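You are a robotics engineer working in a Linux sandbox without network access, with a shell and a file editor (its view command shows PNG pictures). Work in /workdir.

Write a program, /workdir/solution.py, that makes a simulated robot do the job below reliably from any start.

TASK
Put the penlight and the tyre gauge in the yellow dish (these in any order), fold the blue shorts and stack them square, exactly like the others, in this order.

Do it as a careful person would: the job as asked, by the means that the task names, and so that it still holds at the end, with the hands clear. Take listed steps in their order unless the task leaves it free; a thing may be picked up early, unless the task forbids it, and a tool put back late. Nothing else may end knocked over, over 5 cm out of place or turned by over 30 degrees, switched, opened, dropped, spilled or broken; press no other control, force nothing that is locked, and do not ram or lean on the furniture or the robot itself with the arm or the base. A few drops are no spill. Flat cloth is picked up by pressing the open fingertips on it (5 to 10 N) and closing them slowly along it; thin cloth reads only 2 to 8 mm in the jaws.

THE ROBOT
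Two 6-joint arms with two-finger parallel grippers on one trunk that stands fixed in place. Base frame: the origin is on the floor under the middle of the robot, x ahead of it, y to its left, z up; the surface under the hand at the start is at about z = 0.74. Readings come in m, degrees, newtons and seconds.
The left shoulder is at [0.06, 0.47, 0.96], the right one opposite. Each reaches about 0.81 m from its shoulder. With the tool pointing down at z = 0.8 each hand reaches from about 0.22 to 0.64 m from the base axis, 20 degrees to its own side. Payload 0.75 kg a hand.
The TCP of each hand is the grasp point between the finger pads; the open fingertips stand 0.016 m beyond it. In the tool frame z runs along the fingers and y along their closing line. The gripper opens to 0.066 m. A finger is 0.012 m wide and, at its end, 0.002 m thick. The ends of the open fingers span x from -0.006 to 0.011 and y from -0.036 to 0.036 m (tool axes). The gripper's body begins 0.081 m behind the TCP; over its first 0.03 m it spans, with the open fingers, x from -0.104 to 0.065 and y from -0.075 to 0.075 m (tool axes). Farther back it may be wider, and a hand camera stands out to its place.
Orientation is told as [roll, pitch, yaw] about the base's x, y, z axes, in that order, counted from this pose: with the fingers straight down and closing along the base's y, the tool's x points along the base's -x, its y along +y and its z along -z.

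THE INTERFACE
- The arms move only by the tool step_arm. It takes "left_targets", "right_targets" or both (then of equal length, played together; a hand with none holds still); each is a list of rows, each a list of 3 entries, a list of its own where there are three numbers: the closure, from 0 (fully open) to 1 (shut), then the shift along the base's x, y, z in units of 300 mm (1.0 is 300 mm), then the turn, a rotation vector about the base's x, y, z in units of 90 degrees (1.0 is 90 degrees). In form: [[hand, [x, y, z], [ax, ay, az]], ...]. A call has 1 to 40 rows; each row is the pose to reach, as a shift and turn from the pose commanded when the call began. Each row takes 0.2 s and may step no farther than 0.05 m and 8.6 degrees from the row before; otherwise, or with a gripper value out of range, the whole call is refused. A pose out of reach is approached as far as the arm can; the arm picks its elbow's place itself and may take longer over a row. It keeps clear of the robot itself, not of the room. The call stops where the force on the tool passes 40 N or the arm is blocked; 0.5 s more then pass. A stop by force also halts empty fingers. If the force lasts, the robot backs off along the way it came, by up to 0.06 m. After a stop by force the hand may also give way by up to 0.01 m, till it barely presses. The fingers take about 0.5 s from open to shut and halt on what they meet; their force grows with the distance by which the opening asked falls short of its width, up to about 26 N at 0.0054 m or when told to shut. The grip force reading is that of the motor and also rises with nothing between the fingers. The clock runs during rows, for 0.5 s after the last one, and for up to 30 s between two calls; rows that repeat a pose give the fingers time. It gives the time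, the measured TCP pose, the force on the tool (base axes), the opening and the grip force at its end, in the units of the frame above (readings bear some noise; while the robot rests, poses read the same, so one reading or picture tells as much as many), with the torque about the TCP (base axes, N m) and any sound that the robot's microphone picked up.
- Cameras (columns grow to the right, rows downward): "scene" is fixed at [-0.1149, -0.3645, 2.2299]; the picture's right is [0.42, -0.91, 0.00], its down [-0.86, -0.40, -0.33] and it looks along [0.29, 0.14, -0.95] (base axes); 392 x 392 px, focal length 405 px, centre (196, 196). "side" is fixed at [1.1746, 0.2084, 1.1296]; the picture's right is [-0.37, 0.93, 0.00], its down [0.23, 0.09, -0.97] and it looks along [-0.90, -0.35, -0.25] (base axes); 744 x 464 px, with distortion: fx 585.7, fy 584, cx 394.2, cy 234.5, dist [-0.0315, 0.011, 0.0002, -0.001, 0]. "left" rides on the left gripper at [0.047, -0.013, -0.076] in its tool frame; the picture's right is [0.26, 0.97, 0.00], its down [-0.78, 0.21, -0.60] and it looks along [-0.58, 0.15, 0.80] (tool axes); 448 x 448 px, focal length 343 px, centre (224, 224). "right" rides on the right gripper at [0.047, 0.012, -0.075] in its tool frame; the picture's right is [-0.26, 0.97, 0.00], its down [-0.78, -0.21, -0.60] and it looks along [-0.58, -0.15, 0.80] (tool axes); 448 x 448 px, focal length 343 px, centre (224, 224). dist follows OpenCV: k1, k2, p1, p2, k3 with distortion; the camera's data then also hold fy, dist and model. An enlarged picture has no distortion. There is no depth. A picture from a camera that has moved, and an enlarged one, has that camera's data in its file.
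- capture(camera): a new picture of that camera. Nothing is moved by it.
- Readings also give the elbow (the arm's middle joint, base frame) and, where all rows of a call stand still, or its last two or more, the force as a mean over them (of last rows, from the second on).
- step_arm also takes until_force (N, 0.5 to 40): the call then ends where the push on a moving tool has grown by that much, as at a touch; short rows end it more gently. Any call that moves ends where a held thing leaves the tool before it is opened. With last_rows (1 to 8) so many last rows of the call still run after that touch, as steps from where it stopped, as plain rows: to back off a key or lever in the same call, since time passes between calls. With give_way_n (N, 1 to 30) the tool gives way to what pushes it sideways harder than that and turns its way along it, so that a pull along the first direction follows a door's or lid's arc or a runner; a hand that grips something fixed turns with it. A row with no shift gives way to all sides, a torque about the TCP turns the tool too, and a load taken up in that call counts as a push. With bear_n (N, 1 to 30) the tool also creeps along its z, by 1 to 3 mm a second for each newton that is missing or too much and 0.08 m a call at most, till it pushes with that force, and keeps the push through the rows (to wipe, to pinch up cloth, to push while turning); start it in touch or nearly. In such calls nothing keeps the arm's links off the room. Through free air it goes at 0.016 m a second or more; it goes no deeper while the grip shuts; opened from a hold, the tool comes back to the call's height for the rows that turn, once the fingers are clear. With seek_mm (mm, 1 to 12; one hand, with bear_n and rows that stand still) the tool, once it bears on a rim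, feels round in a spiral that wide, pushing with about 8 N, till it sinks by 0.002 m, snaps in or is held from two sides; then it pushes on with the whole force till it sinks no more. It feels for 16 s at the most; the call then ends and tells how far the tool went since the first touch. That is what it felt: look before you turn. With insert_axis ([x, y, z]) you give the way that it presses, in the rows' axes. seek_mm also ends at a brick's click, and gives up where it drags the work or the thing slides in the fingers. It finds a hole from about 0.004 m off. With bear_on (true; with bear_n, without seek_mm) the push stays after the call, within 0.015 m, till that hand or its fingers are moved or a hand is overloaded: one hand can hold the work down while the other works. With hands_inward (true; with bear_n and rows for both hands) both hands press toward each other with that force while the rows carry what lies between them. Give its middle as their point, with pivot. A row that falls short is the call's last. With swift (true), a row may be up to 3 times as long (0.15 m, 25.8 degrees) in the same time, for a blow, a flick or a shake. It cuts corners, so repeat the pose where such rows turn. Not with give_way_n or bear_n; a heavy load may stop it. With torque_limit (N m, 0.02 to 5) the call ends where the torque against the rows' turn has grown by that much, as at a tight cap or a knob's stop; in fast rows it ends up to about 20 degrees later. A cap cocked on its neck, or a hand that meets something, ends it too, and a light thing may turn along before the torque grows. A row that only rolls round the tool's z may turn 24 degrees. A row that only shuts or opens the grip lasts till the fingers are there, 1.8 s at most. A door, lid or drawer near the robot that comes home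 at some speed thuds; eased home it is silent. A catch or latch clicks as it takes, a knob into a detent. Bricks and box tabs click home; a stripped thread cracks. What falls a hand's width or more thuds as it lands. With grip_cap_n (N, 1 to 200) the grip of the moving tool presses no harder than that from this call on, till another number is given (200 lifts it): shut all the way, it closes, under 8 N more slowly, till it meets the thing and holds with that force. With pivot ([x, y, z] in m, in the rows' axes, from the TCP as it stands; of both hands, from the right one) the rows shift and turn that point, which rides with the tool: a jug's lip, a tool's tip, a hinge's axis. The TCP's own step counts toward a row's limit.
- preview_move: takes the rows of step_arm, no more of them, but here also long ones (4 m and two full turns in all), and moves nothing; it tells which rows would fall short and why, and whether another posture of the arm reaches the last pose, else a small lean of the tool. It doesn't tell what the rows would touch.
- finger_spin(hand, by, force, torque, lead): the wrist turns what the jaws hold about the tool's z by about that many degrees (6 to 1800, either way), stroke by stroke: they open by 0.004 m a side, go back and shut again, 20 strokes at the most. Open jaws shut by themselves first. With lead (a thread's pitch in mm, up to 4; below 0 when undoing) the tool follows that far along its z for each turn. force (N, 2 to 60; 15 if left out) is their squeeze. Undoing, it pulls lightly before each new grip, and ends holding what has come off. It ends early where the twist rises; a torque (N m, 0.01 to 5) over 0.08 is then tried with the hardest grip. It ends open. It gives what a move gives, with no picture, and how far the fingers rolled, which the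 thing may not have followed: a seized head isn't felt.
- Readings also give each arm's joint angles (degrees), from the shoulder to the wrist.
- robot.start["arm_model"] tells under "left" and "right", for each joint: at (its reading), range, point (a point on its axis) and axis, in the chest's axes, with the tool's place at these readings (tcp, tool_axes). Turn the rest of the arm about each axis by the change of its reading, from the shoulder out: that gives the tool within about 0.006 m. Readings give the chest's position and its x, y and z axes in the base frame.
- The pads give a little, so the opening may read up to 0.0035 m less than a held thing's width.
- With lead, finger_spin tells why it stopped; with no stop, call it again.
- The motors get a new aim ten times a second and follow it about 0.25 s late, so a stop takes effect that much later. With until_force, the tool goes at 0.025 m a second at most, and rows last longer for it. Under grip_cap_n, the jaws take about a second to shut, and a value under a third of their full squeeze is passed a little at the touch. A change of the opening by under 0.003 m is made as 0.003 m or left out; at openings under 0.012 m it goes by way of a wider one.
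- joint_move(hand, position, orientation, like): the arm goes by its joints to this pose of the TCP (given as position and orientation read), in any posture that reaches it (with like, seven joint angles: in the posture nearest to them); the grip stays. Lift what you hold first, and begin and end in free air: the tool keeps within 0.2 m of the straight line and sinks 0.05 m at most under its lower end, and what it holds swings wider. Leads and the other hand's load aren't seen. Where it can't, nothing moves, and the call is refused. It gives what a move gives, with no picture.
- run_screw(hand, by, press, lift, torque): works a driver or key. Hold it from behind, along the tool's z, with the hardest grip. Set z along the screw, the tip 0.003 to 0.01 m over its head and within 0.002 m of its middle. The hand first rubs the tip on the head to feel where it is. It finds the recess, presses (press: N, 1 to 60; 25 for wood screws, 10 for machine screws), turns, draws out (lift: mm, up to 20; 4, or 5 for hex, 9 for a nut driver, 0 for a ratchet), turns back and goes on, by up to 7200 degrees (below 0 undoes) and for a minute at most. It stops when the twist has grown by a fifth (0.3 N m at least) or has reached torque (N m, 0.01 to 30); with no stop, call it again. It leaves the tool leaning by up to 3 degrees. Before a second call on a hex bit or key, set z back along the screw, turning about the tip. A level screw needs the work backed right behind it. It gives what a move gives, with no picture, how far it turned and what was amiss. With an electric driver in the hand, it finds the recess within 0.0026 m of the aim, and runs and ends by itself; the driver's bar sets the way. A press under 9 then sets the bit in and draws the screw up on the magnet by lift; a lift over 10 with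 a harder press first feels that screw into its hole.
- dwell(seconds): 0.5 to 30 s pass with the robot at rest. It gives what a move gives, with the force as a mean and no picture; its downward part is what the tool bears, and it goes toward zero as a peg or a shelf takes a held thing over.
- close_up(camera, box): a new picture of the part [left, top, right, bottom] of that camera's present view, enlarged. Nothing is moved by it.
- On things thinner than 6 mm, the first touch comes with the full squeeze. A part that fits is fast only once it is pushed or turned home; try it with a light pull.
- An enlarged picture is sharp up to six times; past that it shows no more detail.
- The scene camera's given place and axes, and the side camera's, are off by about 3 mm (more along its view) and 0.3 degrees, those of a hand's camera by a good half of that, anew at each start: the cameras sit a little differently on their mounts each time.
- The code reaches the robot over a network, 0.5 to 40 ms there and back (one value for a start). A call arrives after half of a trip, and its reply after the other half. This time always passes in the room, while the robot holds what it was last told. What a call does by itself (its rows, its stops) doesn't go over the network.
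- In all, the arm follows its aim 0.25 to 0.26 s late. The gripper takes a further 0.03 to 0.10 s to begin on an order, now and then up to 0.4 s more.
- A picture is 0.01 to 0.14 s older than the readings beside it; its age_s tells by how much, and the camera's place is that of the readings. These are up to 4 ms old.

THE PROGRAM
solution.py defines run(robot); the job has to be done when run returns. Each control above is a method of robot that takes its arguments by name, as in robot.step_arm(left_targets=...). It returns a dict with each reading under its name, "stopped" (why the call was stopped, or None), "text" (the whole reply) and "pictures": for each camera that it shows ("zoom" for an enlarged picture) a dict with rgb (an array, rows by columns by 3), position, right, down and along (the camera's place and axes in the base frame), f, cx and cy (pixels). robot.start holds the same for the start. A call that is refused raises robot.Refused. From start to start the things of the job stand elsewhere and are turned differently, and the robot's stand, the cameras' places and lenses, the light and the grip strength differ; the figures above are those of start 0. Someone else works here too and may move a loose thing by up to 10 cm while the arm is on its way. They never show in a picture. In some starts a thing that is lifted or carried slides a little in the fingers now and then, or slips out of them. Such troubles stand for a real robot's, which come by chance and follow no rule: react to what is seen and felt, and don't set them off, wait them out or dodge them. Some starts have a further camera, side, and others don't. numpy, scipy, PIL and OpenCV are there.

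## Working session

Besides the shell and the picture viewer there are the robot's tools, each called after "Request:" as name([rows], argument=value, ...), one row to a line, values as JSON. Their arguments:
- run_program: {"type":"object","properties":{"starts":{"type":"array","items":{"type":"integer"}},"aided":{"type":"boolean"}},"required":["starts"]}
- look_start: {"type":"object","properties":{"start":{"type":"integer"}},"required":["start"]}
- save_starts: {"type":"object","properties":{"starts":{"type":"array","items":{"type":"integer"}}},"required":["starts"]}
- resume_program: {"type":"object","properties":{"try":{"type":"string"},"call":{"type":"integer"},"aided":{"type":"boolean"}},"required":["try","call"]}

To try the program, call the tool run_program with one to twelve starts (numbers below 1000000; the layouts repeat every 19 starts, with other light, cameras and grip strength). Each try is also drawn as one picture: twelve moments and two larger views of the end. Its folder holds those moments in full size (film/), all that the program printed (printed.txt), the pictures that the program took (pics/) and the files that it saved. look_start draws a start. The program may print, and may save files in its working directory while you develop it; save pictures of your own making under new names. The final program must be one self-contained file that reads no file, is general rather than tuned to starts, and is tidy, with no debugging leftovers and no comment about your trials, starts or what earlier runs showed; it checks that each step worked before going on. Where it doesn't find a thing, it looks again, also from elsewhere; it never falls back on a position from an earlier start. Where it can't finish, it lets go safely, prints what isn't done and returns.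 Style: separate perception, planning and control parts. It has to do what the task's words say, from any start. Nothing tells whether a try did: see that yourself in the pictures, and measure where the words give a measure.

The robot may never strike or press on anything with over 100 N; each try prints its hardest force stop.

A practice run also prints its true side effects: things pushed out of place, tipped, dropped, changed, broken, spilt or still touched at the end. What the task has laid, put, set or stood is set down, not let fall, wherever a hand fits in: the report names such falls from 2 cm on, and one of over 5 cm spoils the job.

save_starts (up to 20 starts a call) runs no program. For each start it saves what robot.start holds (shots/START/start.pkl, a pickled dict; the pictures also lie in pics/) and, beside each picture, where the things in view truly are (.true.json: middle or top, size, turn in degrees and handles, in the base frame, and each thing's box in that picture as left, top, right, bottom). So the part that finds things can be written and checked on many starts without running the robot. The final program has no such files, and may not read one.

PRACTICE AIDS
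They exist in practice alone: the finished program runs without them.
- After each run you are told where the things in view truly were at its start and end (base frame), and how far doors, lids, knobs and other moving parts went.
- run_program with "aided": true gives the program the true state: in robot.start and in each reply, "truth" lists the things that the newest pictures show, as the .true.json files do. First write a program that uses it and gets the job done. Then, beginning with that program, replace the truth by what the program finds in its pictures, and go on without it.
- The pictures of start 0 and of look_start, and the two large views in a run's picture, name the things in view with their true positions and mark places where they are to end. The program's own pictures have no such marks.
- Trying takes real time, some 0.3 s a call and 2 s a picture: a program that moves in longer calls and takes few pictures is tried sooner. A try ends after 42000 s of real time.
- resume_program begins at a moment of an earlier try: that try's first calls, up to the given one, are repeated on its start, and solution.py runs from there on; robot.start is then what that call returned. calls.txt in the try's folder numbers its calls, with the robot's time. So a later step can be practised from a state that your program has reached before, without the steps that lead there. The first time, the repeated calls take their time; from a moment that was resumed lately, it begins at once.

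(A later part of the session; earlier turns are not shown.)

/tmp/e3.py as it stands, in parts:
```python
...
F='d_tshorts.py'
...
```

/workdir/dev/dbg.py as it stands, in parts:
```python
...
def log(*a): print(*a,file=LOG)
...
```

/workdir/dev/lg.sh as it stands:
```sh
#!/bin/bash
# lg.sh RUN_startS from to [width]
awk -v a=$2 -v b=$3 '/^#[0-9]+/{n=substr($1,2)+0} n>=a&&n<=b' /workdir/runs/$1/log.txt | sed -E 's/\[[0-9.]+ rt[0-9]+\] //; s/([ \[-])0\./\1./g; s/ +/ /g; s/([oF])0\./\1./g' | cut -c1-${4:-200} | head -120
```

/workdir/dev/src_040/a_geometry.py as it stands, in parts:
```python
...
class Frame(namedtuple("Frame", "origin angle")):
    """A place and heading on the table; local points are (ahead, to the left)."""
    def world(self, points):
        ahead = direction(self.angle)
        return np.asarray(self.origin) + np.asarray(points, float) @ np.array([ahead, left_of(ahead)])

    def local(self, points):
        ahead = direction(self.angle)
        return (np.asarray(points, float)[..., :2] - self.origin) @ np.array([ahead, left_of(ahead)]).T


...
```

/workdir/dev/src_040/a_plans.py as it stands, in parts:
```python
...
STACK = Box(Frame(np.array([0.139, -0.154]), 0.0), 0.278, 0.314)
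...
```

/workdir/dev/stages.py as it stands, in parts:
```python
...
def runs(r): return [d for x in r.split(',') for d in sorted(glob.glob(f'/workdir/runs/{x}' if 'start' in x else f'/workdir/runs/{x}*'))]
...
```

```bash
cd /workdir; dev/lg.sh 040_start248 208 258 200; echo; dev/lg.sh 040_start260 194 246 200 | grep -v "_roll\|_bear"
```

```text
#208 lay<lay_flat | l [.251 .253 1.26 ] e[ 6 -11 -5] F[ 2 -8 1] o.0029 g33 y-21 t15 | r [ .244 -.089 1.278] e[-1 5 13] F[-3 1 -8] o.0066 g30 y21 t26
#209 lay<lay_flat | l [.639 .254 .775] e[ -6 -11 0] F[ 1 -4 2] o.0029 g32 y-20 t10 | r [ .638 -.087 .792] e[-7 8 17] F[2 5 0] o.0066 g30 y21 t35
#210 close_up scene cloth [[.282, .367, .75], [.278, -.157, .742], [.657, -.082, .794], [.659, .251, .767]] neck [.656, .086, .742] open .74 top .796
 = inner_hem_corners [[.3, .057], [.302, .117]]
#211 release<lay_flat | l [.639 .253 .774] e[ -6 -12 -1] F[ 4 -1 0] o.0453 g0 y-20 t10 | r [ .644 -.097 .789] e[-1 -2 14] F[-2 0 0] o.0447 g0 y20 t35
#212 withdraw<release | l [.631 .268 .826] e[ -4 1 -28] F[ 8 -2 -1] o.0453 g0 y-20 t8 | r [ .613 -.116 .832] e[ -3 -4 -12] F[6 4 0] o.0447 g0 y20 t33
STAGE flat
#213 park<look_at_shorts | l [.111 .731 .998] e[ 1 1 -2] F[1 3 0] o.0453 g0 y45 t1 | r [ .113 -.734 1.015] e[ 3 -4 15] F[ 1 -4 0] o.0447 g0 y-45 t2
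#214 close_up scene cloth [[.282, .367, .75], [.278, -.157, .742], [.678, -.089, .753], [.662, .261, .747]] neck [.658, .086, .742] open .75 top .781
 = inner_hem_corners [[.302, .059], [.302, .115]]
#215 approach<drag | l [.328 .14 .81 ] e[1 0 5] F[0 0 1] o.0055 g0 y-53 t0
#216 press<drag | l [.328 .14 .76 ] e[1 0 4] F[ 0 -1 2] o.0055 g0 y-53 t1
#217 _bear<press | l [.329 .139 .758] e[ 2 -1 8] F[-1 2 11] o.0055 g0 y-53 t1
#218 drag<join_legs | l [.325 .107 .758] e[3 4 8] F[-3 5 8] o.0055 g0 y-52 t1
#219 drag<join_legs | l [.324 .101 .758] e[4 3 8] F[-1 6 7] o.0055 g0 y-52 t1
#220 withdraw<drag | l [.318 .105 .844] e[ -3 6 -16] F[ 0 1 -2] o.0055 g0 y-53 t2
#221 park<look_at_shorts | l [.112 .73 .998] e[ 2 0 -2] F[ 0 2 -2] o.0055 g0 y45 t1
#222 close_up scene cloth [[.252, .33, .75], [.278, -.157, .742], [.678, -.089, .753], [.656, .262, .747]] neck [.658, .086, .742] open .75 top .783
 = inner_hem_corners [[.3, .057], [.296, .081]]
#223 hover<take_waist_middle | l [.615 .09 .812] e[-2 4 -3] F[-4 4 2] o.0449 g0 y-4 t43
#224 press<pinch | l [.623 .083 .761] e[ 4 0 18] F[-5 4 13] o.0449 g0 y-5 t45
#225 _roll_level<press | l [.621 .084 .762] e[ 5 0 19] F[-5 4 13] o.0447 g0 y-5 t46
#226 _roll_level<press | l [.616 .083 .76 ] e[ 3 -2 18] F[-6 4 12] o.0447 g0 y-5 t45
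#227 _roll_level<press | l [.617 .085 .761] e[ 3 -2 18] F[-5 3 12] o.0449 g0 y-5 t46
#228 shut<pinch | l [.62 .085 .761] e[ 5 -3 18] F[-1 0 12] o.0077 g26 y-5 t46
#229 pinch<take_waist_middle | l [.614 .089 .761] e[ -6 4 -24] F[ 2 -2 0] o.0066 g26 y-6 t43
#230 take_waist_middle<take_centre_line | l [.622 .088 .82 ] e[ -7 3 -26] F[-3 2 -2] o.0048 g28 y-5 t28
#231 hover<hover_at_hems | r [.309 .063 .832] e[-1 -5 13] F[-1 -3 1] o.0656 g0 y4 t20
#232 refind_hems<take_hems | r [.275 .061 .807] e[ 0 -8 -6] F[1 7 0] o.0656 g0 y4 t20
#233 capture right
 = refind_hem_corners [[.285, .066], [.272, .088]]
#234 hover<hover_at_hems | r [.292 .071 .828] e[-3 -5 9] F[-2 -6 0] o.0656 g0 y13 t16
#235 press<close_gap | r [.294 .077 .768] e[ 0 -3 17] F[1 0 2] o.0656 g0 y13 t16
#236 _bear<press | r [.295 .078 .758] e[ 1 -2 23] F[-1 -2 9] o.0656 g0 y13 t17
#237 _bear<press | r [.295 .079 .759] e[ 1 -1 27] F[-2 -3 11] o.0658 g0 y13 t17
#238 _roll_level<press | r [.293 .077 .759] e[ 1 -2 27] F[-2 -6 10] o.0651 g0 y13 t17
#239 _roll_level<press | r [.291 .079 .758] e[ 0 1 26] F[0 0 6] o.0653 g0 y13 t17
#240 _roll_level<press | r [.291 .076 .758] e[ 0 0 26] F[-2 -3 10] o.0656 g0 y13 t17
#241 close_gap<take_hems | r [.292 .076 .758] e[ 0 0 26] F[-2 -4 10] o.0504 g1 y13 t17
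#242 close_gap<take_hems | r [.288 .067 .764] e[ -4 -10 -9] F[ 1 4 -2] o.0499 g0 y13 t15
#243 close_gap<take_hems | r [.291 .073 .794] e[ -5 -12 -14] F[-1 0 -2] o.0528 g0 y13 t15
#244 refind_hems<take_hems | r [.268 .068 .805] e[ 0 -8 -9] F[ 2 8 -1] o.066 g0 y13 t15
#245 capture right
 = refind_hem_corners [[.288, .078], [.279, .078]]
#246 press<pinch | r [.296 .081 .769] e[-1 -3 18] F[0 3 1] o.066 g0 y13 t16
#247 _bear<press | r [.297 .082 .759] e[-1 -2 23] F[ 0 -2 6] o.066 g0 y13 t17
#248 _bear<press | r [.298 .083 .758] e[ 0 -1 29] F[-3 -8 14] o.066 g0 y13 t17
#249 shut<pinch | r [.3 .085 .758] e[ 2 2 29] F[ 0 1 10] o.0095 g24 y13 t18
#250 pinch<take_hems | r [.296 .074 .783] e[ -4 -12 -16] F[ 0 0 -3] o.0092 g24 y13 t15
STAGE line 
#251 halve<fold | l [.506 .248 1.089] e[ 6 -7 -21] F[ 0 -2 -4] o.0044 g26 y84 t3 | r [ .498 -.125 1.12 ] e[-2 0 10] F[-5 -4 -6] o.0024 g32 y103 t22
#252 stretch<stretch | l [.506 .26 1.092] e[ 6 -7 -17] F[ 8 -4 2] o.0044 g26 y85 t3 | r [ .504 -.131 1.104] e[ 4 6 -7] F[6 6 3] o.0024 g33 y103 t21
#253 stretch<stretch | l [.505 .272 1.091] e[ 5 -7 -17] F[ 7 -4 2] o.0044 g26 y85 t2 | r [ .503 -.143 1.105] e[ 4 6 -6] F[7 8 4] o.0022 g32 y103 t21
#254 stretch<stretch | l [.504 .28 1.091] e[ 4 -11 -17] F[ 8 -7 2] o.0044 g26 y84 t2 | r [ .501 -.15 1.106] e[ 2 11 -6] F[8 9 2] o.0022 g31 y103 t21
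#255 stretch<stretch | l [.504 .28 1.092] e[ 4 -7 -16] F[-1 -4 -4] o.0044 g26 y84 t2 | r [ .501 -.15 1.106] e[ 2 7 -6] F[-1 3 -4] o.0022 g31 y103 t21
 = span .45 .43
#256 lay<halve | l [.745 .208 1.084] e[ 0 -7 -11] F[-4 0 -2] o.0042 g26 y85 t63 | r [ .746 -.211 1.099] e[1 4 4] F[-6 -2 -2] o.0022 g32 y103 t62
#257 lay<halve | l [.291 .215 .772] e[1 0 2] F[ 2 -5 1] o.004 g25 y86 t1 | r [ .289 -.217 .784] e[-1 -2 14] F[ 3 6 -1] o.0022 g32 y103 t2
#258 release<halve | l [.29 .214 .771] e[ 0 -1 1] F[1 0 1] o.0447 g0 y85 t1 | r [ .288 -.218 .783] e[-2 -3 13] F[ 2 3 -2] o.0451 g0 y102 t2

#194 release<lay_flat | l [.634 .255 .768] e[-4 1 -7] F[-7 3 1] o.0448 g0 y-20 t9 | r [ .635 -.085 .78 ] e[-2 -1 5] F[-2 -1 1] o.0451 g0 y20 t35
#195 withdraw<release | l [.624 .257 .827] e[ -3 4 -27] F[ 6 -1 -1] o.0448 g0 y-20 t8 | r [ .605 -.104 .824] e[ -3 -3 -20] F[5 4 0] o.0451 g0 y20 t33
STAGE flat
#196 park<look_at_shorts | l [.112 .732 .998] e[ 2 2 -2] F[0 3 1] o.0448 g0 y45 t1 | r [ .114 -.733 1.009] e[ 4 -3 9] F[ 1 -2 0] o.0451 g0 y-45 t2
#197 close_up scene cloth [[.366, .374, .75], [.351, -.149, .759], [.653, -.082, .749], [.652, .26, .749]] neck [.64, .089, .742] open .54 top .785
 = inner_hem_corners [[.376, .049], [.362, .123]]
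#198 approach<drag | l [.387 .152 .806] e[0 4 1] F[ 0 -1 1] o.0074 g0 y-46 t0
#199 press<drag | l [.388 .148 .758] e[0 2 3] F[ 0 -1 4] o.0074 g0 y-47 t0
#201 drag<join_legs | l [.397 .097 .758] e[1 5 7] F[-2 5 7] o.0058 g0 y-46 t1
#202 drag<join_legs | l [.398 .091 .757] e[1 4 7] F[-4 6 8] o.0058 g0 y-46 t1
#203 withdraw<drag | l [.392 .094 .841] e[ -5 7 -20] F[ 0 1 -3] o.0054 g0 y-47 t2
#204 park<look_at_shorts | l [.111 .73 1. ] e[1 0 0] F[1 3 0] o.0054 g0 y45 t1
#205 close_up scene cloth [[.32, .312, .75], [.351, -.149, .759], [.654, -.082, .748], [.631, .264, .749]] neck [.639, .089, .742] open .53 top .785
 = inner_hem_corners [[.376, .049], [.372, .071]]
#206 hover<take_waist_middle | l [.593 .093 .813] e[-3 8 -4] F[-4 4 1] o.0451 g0 y1 t40
#207 press<pinch | l [.603 .079 .763] e[ 4 0 18] F[-6 6 13] o.0451 g0 y1 t42
#211 shut<pinch | l [.597 .085 .762] e[ 4 -1 18] F[-2 4 11] o.0051 g24 y1 t42
#212 pinch<take_waist_middle | l [.591 .09 .763] e[ -7 5 -24] F[1 0 0] o.0045 g33 y0 t39
#213 take_waist_middle<take_centre_line | l [.602 .088 .858] e[ -5 3 -36] F[ 0 0 -2] o.0045 g34 y1 t27
#214 hover<hover_at_hems | r [.382 .052 .823] e[-3 -6 5] F[-2 -5 0] o.0659 g0 y9 t28
#215 refind_hems<take_hems | r [.347 .048 .795] e[ -3 -11 -17] F[ 2 7 -1] o.0659 g0 y9 t27
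#216 capture right
 = refind_hem_corners [[.369, .037], [.368, .056]]
#217 hover<hover_at_hems | r [.378 .041 .823] e[-2 -5 4] F[-2 -5 1] o.0659 g0 y2 t24
#218 press<pinch | r [.38 .046 .761] e[-2 -4 12] F[-3 -4 5] o.0659 g0 y1 t24
#223 shut<pinch | r [.381 .047 .761] e[ 2 0 20] F[ 0 2 11] o.0 g11 y1 t26
#224 pinch<take_hems | r [.375 .037 .78 ] e[ -6 -10 -21] F[-1 0 -3] o.0 g11 y2 t23
#225 press<put_back | r [.381 .049 .762] e[-3 -5 8] F[-3 -6 2] o.0 g11 y1 t24
#227 put_back<take_hems | r [.383 .053 .762] e[-1 -1 17] F[0 1 3] o.0499 g0 y1 t25
#228 put_back<take_hems | r [.378 .039 .792] e[ -2 -7 -16] F[ 4 6 -2] o.0502 g0 y1 t24
#229 refind_hems<take_hems | r [.343 .037 .797] e[ -2 -9 -15] F[ 2 6 -1] o.0659 g0 y2 t23
#230 capture right
 = refind_hem_corners [[.368, .048], [.356, .048]]
#231 hover<hover_at_hems | r [.373 .041 .818] e[-3 -6 -1] F[-2 -3 -1] o.0659 g0 y11 t20
#232 press<pinch | r [.377 .048 .763] e[ 0 -3 13] F[-1 0 5] o.0659 g0 y11 t21
#237 shut<pinch | r [.375 .049 .761] e[ 1 2 20] F[1 1 9] o.0035 g28 y11 t21
#238 pinch<take_hems | r [.37 .039 .779] e[ -5 -10 -22] F[ 0 0 -2] o.0035 g27 y11 t19
STAGE line 
#239 halve<fold | l [.507 .249 1.089] e[ 7 -6 -21] F[ 2 -2 -2] o.0038 g33 y90 t2 | r [ .5 -.122 1.109] e[ 0 3 -1] F[-4 -2 -4] o.0035 g28 y101 t22
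#240 stretch<stretch | l [.506 .26 1.092] e[ 6 -7 -17] F[ 7 -5 3] o.0038 g32 y91 t3 | r [ .504 -.131 1.097] e[ 5 6 -14] F[6 5 3] o.0035 g27 y101 t21
#241 stretch<stretch | l [.505 .271 1.092] e[ 5 -8 -17] F[ 8 -6 2] o.0038 g33 y91 t2 | r [ .504 -.142 1.098] e[ 4 7 -13] F[6 6 1] o.0035 g28 y101 t21
#242 stretch<stretch | l [.503 .28 1.093] e[ 3 -11 -16] F[ 7 -8 2] o.0038 g32 y90 t2 | r [ .501 -.15 1.099] e[ 2 10 -12] F[6 8 2] o.0035 g28 y102 t21
#243 stretch<stretch | l [.503 .28 1.093] e[ 3 -7 -16] F[ 0 -4 -4] o.0038 g33 y90 t2 | r [ .502 -.15 1.101] e[ 2 7 -10] F[-1 2 -4] o.0035 g27 y101 t21
 = span .45 .43
#244 lay<halve | l [.745 .171 1.084] e[ -1 -7 -11] F[-8 1 -3] o.0035 g32 y92 t67 | r [ .747 -.246 1.088] e[ 2 7 -7] F[2 2 1] o.0035 g27 y101 t57
#245 lay<halve | l [.371 .177 .768] e[-1 0 -2] F[ 4 -8 2] o.0035 g32 y91 t1 | r [ .372 -.253 .775] e[0 1 5] F[4 6 1] o.0032 g27 y101 t3
#246 release<halve | l [.37 .176 .768] e[-2 -1 -2] F[-1 0 -1] o.0448 g0 y91 t1 | r [ .371 -.251 .775] e[-1 2 5] F[0 0 1] o.0451 g0 y100 t2
```

```bash
cd /workdir; cat > dev/t_dr.py <<'EOF'
# drift of the corners from the pack's planned place to where they end on the pile
exec(open('/workdir/dev/stages.py').read().split("if __name__")[0])
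def truthpts(l):
    m=re.search(r'cloth (\[\[.*\]\]) neck (\[[^\]]*\])',l)
    return np.array(eval(m[1])+[eval(m[2])]) if m else None
R=[]
for d in runs(sys.argv[1]):
    L=open(d+'/log.txt').read().split('\n'); T=None; k=0; holds=None
    for l in L:
        t=truthpts(l)
        if t is not None: T=t
        m=re.search(r'measure_pack \(Box\(F\(\[ *(\S+) +(\S+) *\] (-?[\d.]+)\) ([\d.]+)x([\d.]+)\), ([\d.]+)',l)
        if m: x,y,a,ln,w,mf=map(float,m.groups()); PF=Frame(np.array([x,y]),a); P0=STACK.frame.world(PF.local(T)); k=0
        m=re.search(r'= pile F\(\[(.*?)\] (\S+)\)',l)
        if m: F=Frame(np.array([float(x) for x in m[1].split()]),float(m[2]))
        m=re.search(r'cross_fold \(([\d.]+), ([\d.]+)',l)
        if m: sl=float(m[2])
        if 'release<lay_' in l: holds=np.array([[float(v) for v in s.split()] for s in re.findall(r'\| [lr] \[([^\]]*)\]',l)])
        if 'measure_overhang' in l:
            P=F.local(T); oh=np.array(eval(l.split('measure_overhang')[1])); mm=lambda v:np.rint(1000*np.asarray(v)).astype(int)
            print(d.split('/')[-1][:3],d[-3:],k,f'px{F.origin[0]:.2f} {ln:.3f}x{w:.3f} sl{sl:.2f} waist',mm(P0[2:,0].max()),'->',mm(P[2:,0].max()),'dCD',mm((P-P0)[2:4].mean(0)),'dN',mm((P-P0)[4]),'dAB',mm((P-P0)[:2].mean(0)),'holds',mm(F.local(holds)).ravel(),'oh',mm(oh).ravel())
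            if k==0: R.append([F.origin[0],*(P-P0)[2:4].mean(0),*(P-P0)[4],*(P-P0)[:2].mean(0),P[2:,0].max()-P0[2:,0].max()])
            k+=1
R=np.array(R); print(np.median(R,0).round(3),R.std(0).round(3))
EOF
python3 dev/t_dr.py 037,038,039,040
```

```text
037 228 0 px0.26 0.261x0.307 sl0.09 waist 267 -> 271 dCD [ 0 -6] dN [ 4 -4] dAB [  0 -19] holds [  46  -26   31 -237] oh [-1 11 -3  5]
037 238 0 px0.26 0.264x0.303 sl0.09 waist 270 -> 265 dCD [ -1 -10] dN [ 4 -1] dAB [-13 -40] holds [  46  -39   33 -239] oh [ 5 20  2  1]
037 242 0 px0.26 0.285x0.311 sl0.05 waist 273 -> 271 dCD [ -9 -10] dN [ 1 -8] dAB [-15  -9] holds [  27   -4   25 -238] oh [12 -1  2  4]
037 243 0 px0.27 0.274x0.307 sl0.09 waist 280 -> 275 dCD [ -7 -12] dN [ 4 -7] dAB [18 -7] holds [  43  -23   40 -224] oh [ 1 -5 -2  2]
037 245 0 px0.25 0.272x0.307 sl0.01 waist 284 -> 285 dCD [-1  1] dN [4 1] dAB [-1  6] holds [  34   -8   31 -234] oh [ 5 -9  3 10]
037 246 0 px0.26 0.274x0.315 sl0.09 waist 273 -> 265 dCD [-7 -6] dN [-6 -4] dAB [ -5 -22] holds [  69  -20   32 -270] oh [ 2 12 -7  3]
038 248 0 px0.25 0.270x0.309 sl0.00 waist 265 -> 259 dCD [ 1 -2] dN [19  0] dAB [23 28] holds [  22   -9   33 -245] oh [-1 -5 -4 24]
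038 248 1 px0.25 0.270x0.309 sl0.00 waist 265 -> 246 dCD [-17 -26] dN [  7 -32] dAB [13 18] holds [  20  -22   36 -251] oh [ 6  4 -8 15]
038 254 0 px0.27 0.293x0.304 sl0.09 waist 289 -> 292 dCD [ -9 -27] dN [  3 -28] dAB [ -7 -14] holds [  35  -11   23 -218] oh [25  5 11  0]
038 256 0 px0.25 0.281x0.306 sl0.04 waist 275 -> 269 dCD [-10  -9] dN [  1 -11] dAB [-6  1] holds [  25  -12   32 -232] oh [  8 -10  -8   2]
038 259 0 px0.26 0.266x0.297 sl0.09 waist 272 -> 269 dCD [-21 -31] dN [  1 -28] dAB [-16 -13] holds [  25  -27   33 -231] oh [22  3 -1  0]
038 263 0 px0.26 0.275x0.316 sl0.09 waist 278 -> 274 dCD [ -3 -15] dN [  3 -12] dAB [-4 -6] holds [  36  -24   32 -243] oh [ 8  7 -3  0]
038 265 0 px0.26 0.270x0.324 sl0.09 waist 278 -> 270 dCD [ -7 -11] dN [  8 -10] dAB [ -8 -11] holds [  38  -33   33 -257] oh [-2  4 -5  3]
039 266 0 px0.25 0.270x0.304 sl0.08 waist 275 -> 280 dCD [ 0 -3] dN [ 13 -14] dAB [-3 -6] holds [  36  -24   31 -256] oh [ 3 -8  2  0]
039 268 0 px0.31 0.278x0.300 sl0.05 waist 278 -> 268 dCD [ -4 -20] dN [ 22 -32] dAB [-32 -17] holds [  42  -17   34 -261] oh [22 -1  2  2]
039 268 1 px0.31 0.278x0.300 sl0.05 waist 278 -> 261 dCD [ -8 -38] dN [ 27 -47] dAB [  0 -12] holds [  50  -22   40 -255] oh [-1  7  5  0]
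039 273 0 px0.27 0.264x0.294 sl0.09 waist 263 -> 267 dCD [ -1 -18] dN [  4 -15] dAB [-14 -38] holds [  30  -44   33 -254] oh [ 8 12  4  3]
039 273 1 px0.27 0.264x0.294 sl0.09 waist 263 -> 270 dCD [-10 -31] dN [  7 -33] dAB [ -6 -37] holds [  39  -42   35 -259] oh [ 5 14  4 -3]
039 273 2 px0.27 0.264x0.294 sl0.09 waist 263 -> 261 dCD [-17 -26] dN [ -2 -31] dAB [  2 -31] holds [  39  -36   35 -253] oh [ 1  6  4 -4]
039 280 0 px0.26 0.278x0.320 sl0.02 waist 286 -> 281 dCD [-4 -4] dN [-4 -2] dAB [-14 -14] holds [  36   -4   27 -248] oh [ 4 11  0  5]
039 281 0 px0.27 0.273x0.331 sl0.00 waist 278 -> 281 dCD [ 0 -5] dN [  0 -19] dAB [-31 -14] holds [  34    2   36 -247] oh [26 11  0 16]
039 281 1 px0.27 0.273x0.331 sl0.00 waist 278 -> 298 dCD [-4  2] dN [ -2 -50] dAB [100 131] holds [  49    0   53 -252] oh [ 1 -7 16 22]
039 281 2 px0.27 0.273x0.331 sl0.00 waist 278 -> 287 dCD [-20 -16] dN [-14 -72] dAB [ 95 113] holds [  41  -14   43 -265] oh [ 6 -5  7 22]
039 284 0 px0.27 0.271x0.310 sl0.01 waist 268 -> 267 dCD [ -6 -15] dN [  0 -14] dAB [ -7 -21] holds [  51  -32   34 -271] oh [ 3 11  0  2]
040 248 0 px0.25 0.273x0.319 sl0.00 waist 266 -> 276 dCD [4 4] dN [ 0 -6] dAB [-10 -13] holds [  26  -19   41 -248] oh [-1 11  4  7]
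040 252 0 px0.26 0.286x0.304 sl0.04 waist 280 -> 282 dCD [-12 -17] dN [  2 -17] dAB [-16 -29] holds [  44   -5   29 -239] oh [27 18  8  4]
040 252 1 px0.26 0.286x0.304 sl0.04 waist 280 -> 264 dCD [-16  15] dN [-17  16] dAB [39 10] holds [  58    5   41 -230] oh [ 0 -7 -1 15]
040 252 2 px0.26 0.286x0.304 sl0.04 waist 280 -> 250 dCD [-30   4] dN [-31   3] dAB [ 16 -28] holds [  57   -1   43 -244] oh [ 0 19 -1  3]
040 270 0 px0.27 0.258x0.305 sl0.08 waist 267 -> 278 dCD [ 3 -8] dN [ 11 -10] dAB [  6 -36] holds [  53  -35   35 -248] oh [21 14 -4  9]
040 270 1 px0.27 0.258x0.305 sl0.08 waist 267 -> 278 dCD [ -2 -18] dN [ 12 -18] dAB [  4 -42] holds [  64  -41   51 -249] oh [22 17 -3  9]
040 279 0 px0.31 0.261x0.333 sl0.06 waist 267 -> 270 dCD [  1 -17] dN [  7 -14] dAB [-15 -28] holds [  32  -47   43 -264] oh [ 1 31  4  2]
040 280 0 px0.26 0.275x0.302 sl0.04 waist 284 -> 286 dCD [-4 -4] dN [ 1 -7] dAB [12  2] holds [  41   -5   24 -242] oh [-2 -8  6  2]
040 298 0 px0.30 0.258x0.308 sl0.07 waist 263 -> 262 dCD [ -8 -10] dN [ 0 -9] dAB [-16 -35] holds [  47  -34   38 -256] oh [ 1 26  2  2]
040 298 1 px0.30 0.258x0.308 sl0.07 waist 263 -> 243 dCD [-22   6] dN [-20  10] dAB [-16 -17] holds [  45  -27   39 -239] oh [2 7 2 5]
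[ 0.262 -0.004 -0.01   0.003 -0.01  -0.008 -0.014 -0.   ] [0.018 0.005 0.008 0.006 0.009 0.013 0.015 0.005]
```

```bash
cd /workdir; dev/lg.sh 040_start279 245 312 170 | grep -v "_roll\|_bear"; python3 dev/t_seq.py 360 5 040_start248:230:246 040_start260:214:232 040_start279:260:310 040_start270:380:420 040_start274:385:425 040_start260:340:360 040_start293:270:290
```

```text
#245 close_up scene cloth [[.371, .37, .748], [.386, -.155, .743], [.659, -.093, .744], [.652, .256, .754]] neck [.654, .076, .742] open .55 top .778
 = inner_hem_corners [[.364, .031], [.372, .109]]
#246 approach<drag | l [.397 .135 .812] e[0 1 7] F[0 1 2] o.0073 g0 y-47 t2
#247 press<drag | l [.396 .131 .765] e[-1 -3 10] F[2 0 0] o.0073 g0 y-47 t2
#249 drag<join_legs | l [.387 .081 .758] e[ 1 1 15] F[-2 6 7] o.0062 g1 y-47 t2
#250 drag<join_legs | l [.386 .074 .758] e[ 2 1 15] F[-2 5 8] o.0062 g0 y-47 t3
#251 withdraw<drag | l [.379 .075 .841] e[ -6 2 -11] F[ 0 2 -2] o.006 g0 y-47 t1
#252 park<look_at_shorts | l [.11 .729 1.004] e[ 0 -1 4] F[1 5 0] o.006 g0 y45 t2
#253 close_up scene cloth [[.32, .311, .742], [.386, -.155, .743], [.659, -.093, .744], [.619, .257, .754]] neck [.648, .078, .742] open .54 top .78
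 = inner_hem_corners [[.364, .029], [.36, .057]]
#254 hover<take_waist_middle | l [.604 .083 .818] e[-1 0 2] F[-6 3 2] o.0454 g0 y-4 t41
#255 press<pinch | l [.608 .08 .762] e[ 2 -3 19] F[-6 5 10] o.0454 g0 y-4 t43
#259 shut<pinch | l [.606 .079 .762] e[ 1 -5 19] F[-2 0 10] o.0046 g34 y-4 t43
#260 pinch<take_waist_middle | l [.599 .083 .766] e[ -7 3 -21] F[ 3 -3 -1] o.0045 g32 y-5 t40
#261 take_waist_middle<take_centre_line | l [.608 .084 .867] e[ -7 2 -27] F[-1 1 -3] o.0045 g33 y-4 t29
#262 hover<hover_at_hems | r [.374 .036 .824] e[ 0 -7 5] F[-2 -4 1] o.0659 g0 y4 t20
#263 refind_hems<take_hems | r [.339 .033 .796] e[ 0 -10 -17] F[ 4 6 -2] o.0659 g0 y4 t19
#264 capture right
 = refind_hem_corners [[.355, .026], [.352, .051]]
#265 hover<hover_at_hems | r [.367 .033 .823] e[ 0 -5 4] F[-2 -5 1] o.0659 g0 y3 t16
#266 press<close_gap | r [.368 .038 .762] e[ 1 -4 12] F[-1 -2 6] o.0659 g0 y3 t16
#271 close_gap<take_hems | r [.367 .04 .762] e[ 1 0 18] F[-1 2 10] o.0475 g1 y3 t17
#272 close_gap<take_hems | r [.363 .028 .766] e[ -3 -10 -15] F[ 3 5 -3] o.0473 g0 y4 t16
#273 close_gap<take_hems | r [.367 .037 .801] e[ -3 -11 -13] F[ 0 -2 -2] o.0473 g0 y3 t16
#274 refind_hems<take_hems | r [.33 .03 .802] e[ -2 -9 -11] F[2 6 0] o.0659 g0 y3 t16
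#275 capture right
 = refind_hem_corners [[.356, .042], [.35, .042]]
#276 press<pinch | r [.368 .045 .763] e[-1 -4 12] F[0 1 4] o.0659 g0 y3 t17
#278 shut<pinch | r [.37 .049 .761] e[ 1 1 20] F[ 0 2 10] o.0022 g33 y3 t18
#279 pinch<take_hems | r [.365 .038 .779] e[ -5 -11 -23] F[ 0 0 -2] o.0021 g34 y4 t16
#280 press<put_back | r [.367 .045 .765] e[-4 -5 11] F[0 1 2] o.0021 g33 y3 t16
#282 put_back<take_hems | r [.372 .047 .762] e[ 1 -3 19] F[-2 -6 11] o.0496 g0 y3 t17
#283 put_back<take_hems | r [.363 .033 .795] e[ -4 -9 -14] F[ 2 5 -1] o.0498 g0 y3 t16
#284 refind_hems<take_hems | r [.329 .031 .799] e[ -3 -11 -14] F[ 1 3 -1] o.0659 g0 y3 t16
#285 capture right
 = refind_hem_corners [[.36, .041], [.346, .041]]
#286 hover<hover_at_hems | r [.366 .034 .823] e[-4 -6 4] F[-2 -6 -1] o.0659 g0 y12 t12
#287 press<pinch | r [.37 .042 .763] e[-1 -2 12] F[0 1 4] o.0659 g0 y12 t13
#292 shut<pinch | r [.37 .039 .762] e[ 3 -2 19] F[ 0 1 13] o.0017 g34 y12 t14
#293 pinch<take_hems | r [.366 .027 .78 ] e[ -4 -11 -21] F[-1 1 -1] o.0015 g33 y12 t11
#294 press<put_back | r [.371 .044 .763] e[ 0 -4 8] F[ 0 -2 3] o.0015 g33 y12 t12
#296 put_back<take_hems | r [.371 .046 .762] e[ 0 -2 11] F[1 1 9] o.0491 g0 y12 t13
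#297 put_back<take_hems | r [.364 .032 .792] e[ -3 -8 -18] F[ 3 5 -2] o.0496 g0 y13 t11
#298 refind_hems<take_hems | r [.33 .03 .797] e[ -2 -10 -17] F[ 4 6 -2] o.0657 g0 y12 t11
#299 capture right
 = refind_hem_corners [[.347, .049], [.326, .049]]
#300 hover<hover_at_hems | r [.356 .042 .824] e[-2 -6 5] F[-3 -6 1] o.0657 g0 y15 t12
#301 press<pinch | r [.352 .049 .763] e[ 0 -3 12] F[ 0 -1 4] o.0654 g0 y15 t13
#306 shut<pinch | r [.35 .047 .762] e[ 0 -1 19] F[-3 -5 10] o.0039 g33 y15 t14
#307 pinch<take_hems | r [.346 .035 .782] e[ -5 -12 -20] F[ 0 0 -2] o.0036 g32 y15 t11
STAGE line 
#308 halve<fold | l [.506 .246 1.098] e[ 6 -9 -12] F[ 1 -1 -3] o.0045 g33 y85 t4 | r [ .498 -.126 1.113] e[-2 -1 3] F[-5 -4 -3] o.0035 g33 y105 t23
#309 stretch<stretch | l [.505 .258 1.103] e[ 4 -9 -7] F[ 7 -4 2] o.0045 g33 y86 t4 | r [ .504 -.134 1.095] e[ 4 3 -15] F[6 5 2] o.0035 g33 y105 t22
#310 stretch<stretch | l [.505 .269 1.102] e[ 5 -10 -8] F[ 8 -5 3] o.0045 g33 y86 t4 | r [ .503 -.145 1.097] e[ 3 4 -14] F[6 5 2] o.0035 g33 y105 t22
#311 stretch<stretch | l [.505 .278 1.103] e[ 4 -13 -7] F[ 8 -6 4] o.0045 g33 y86 t4 | r [ .502 -.156 1.098] e[ 2 5 -12] F[6 6 2] o.0035 g34 y105 t22
#312 stretch<stretch | l [.504 .288 1.103] e[ 3 -15 -8] F[ 7 -7 3] o.0045 g34 y85 t4 | r [ .501 -.166 1.098] e[ 1 7 -12] F[6 7 2] o.0035 g32 y105 t22
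 = span .45 .454
```

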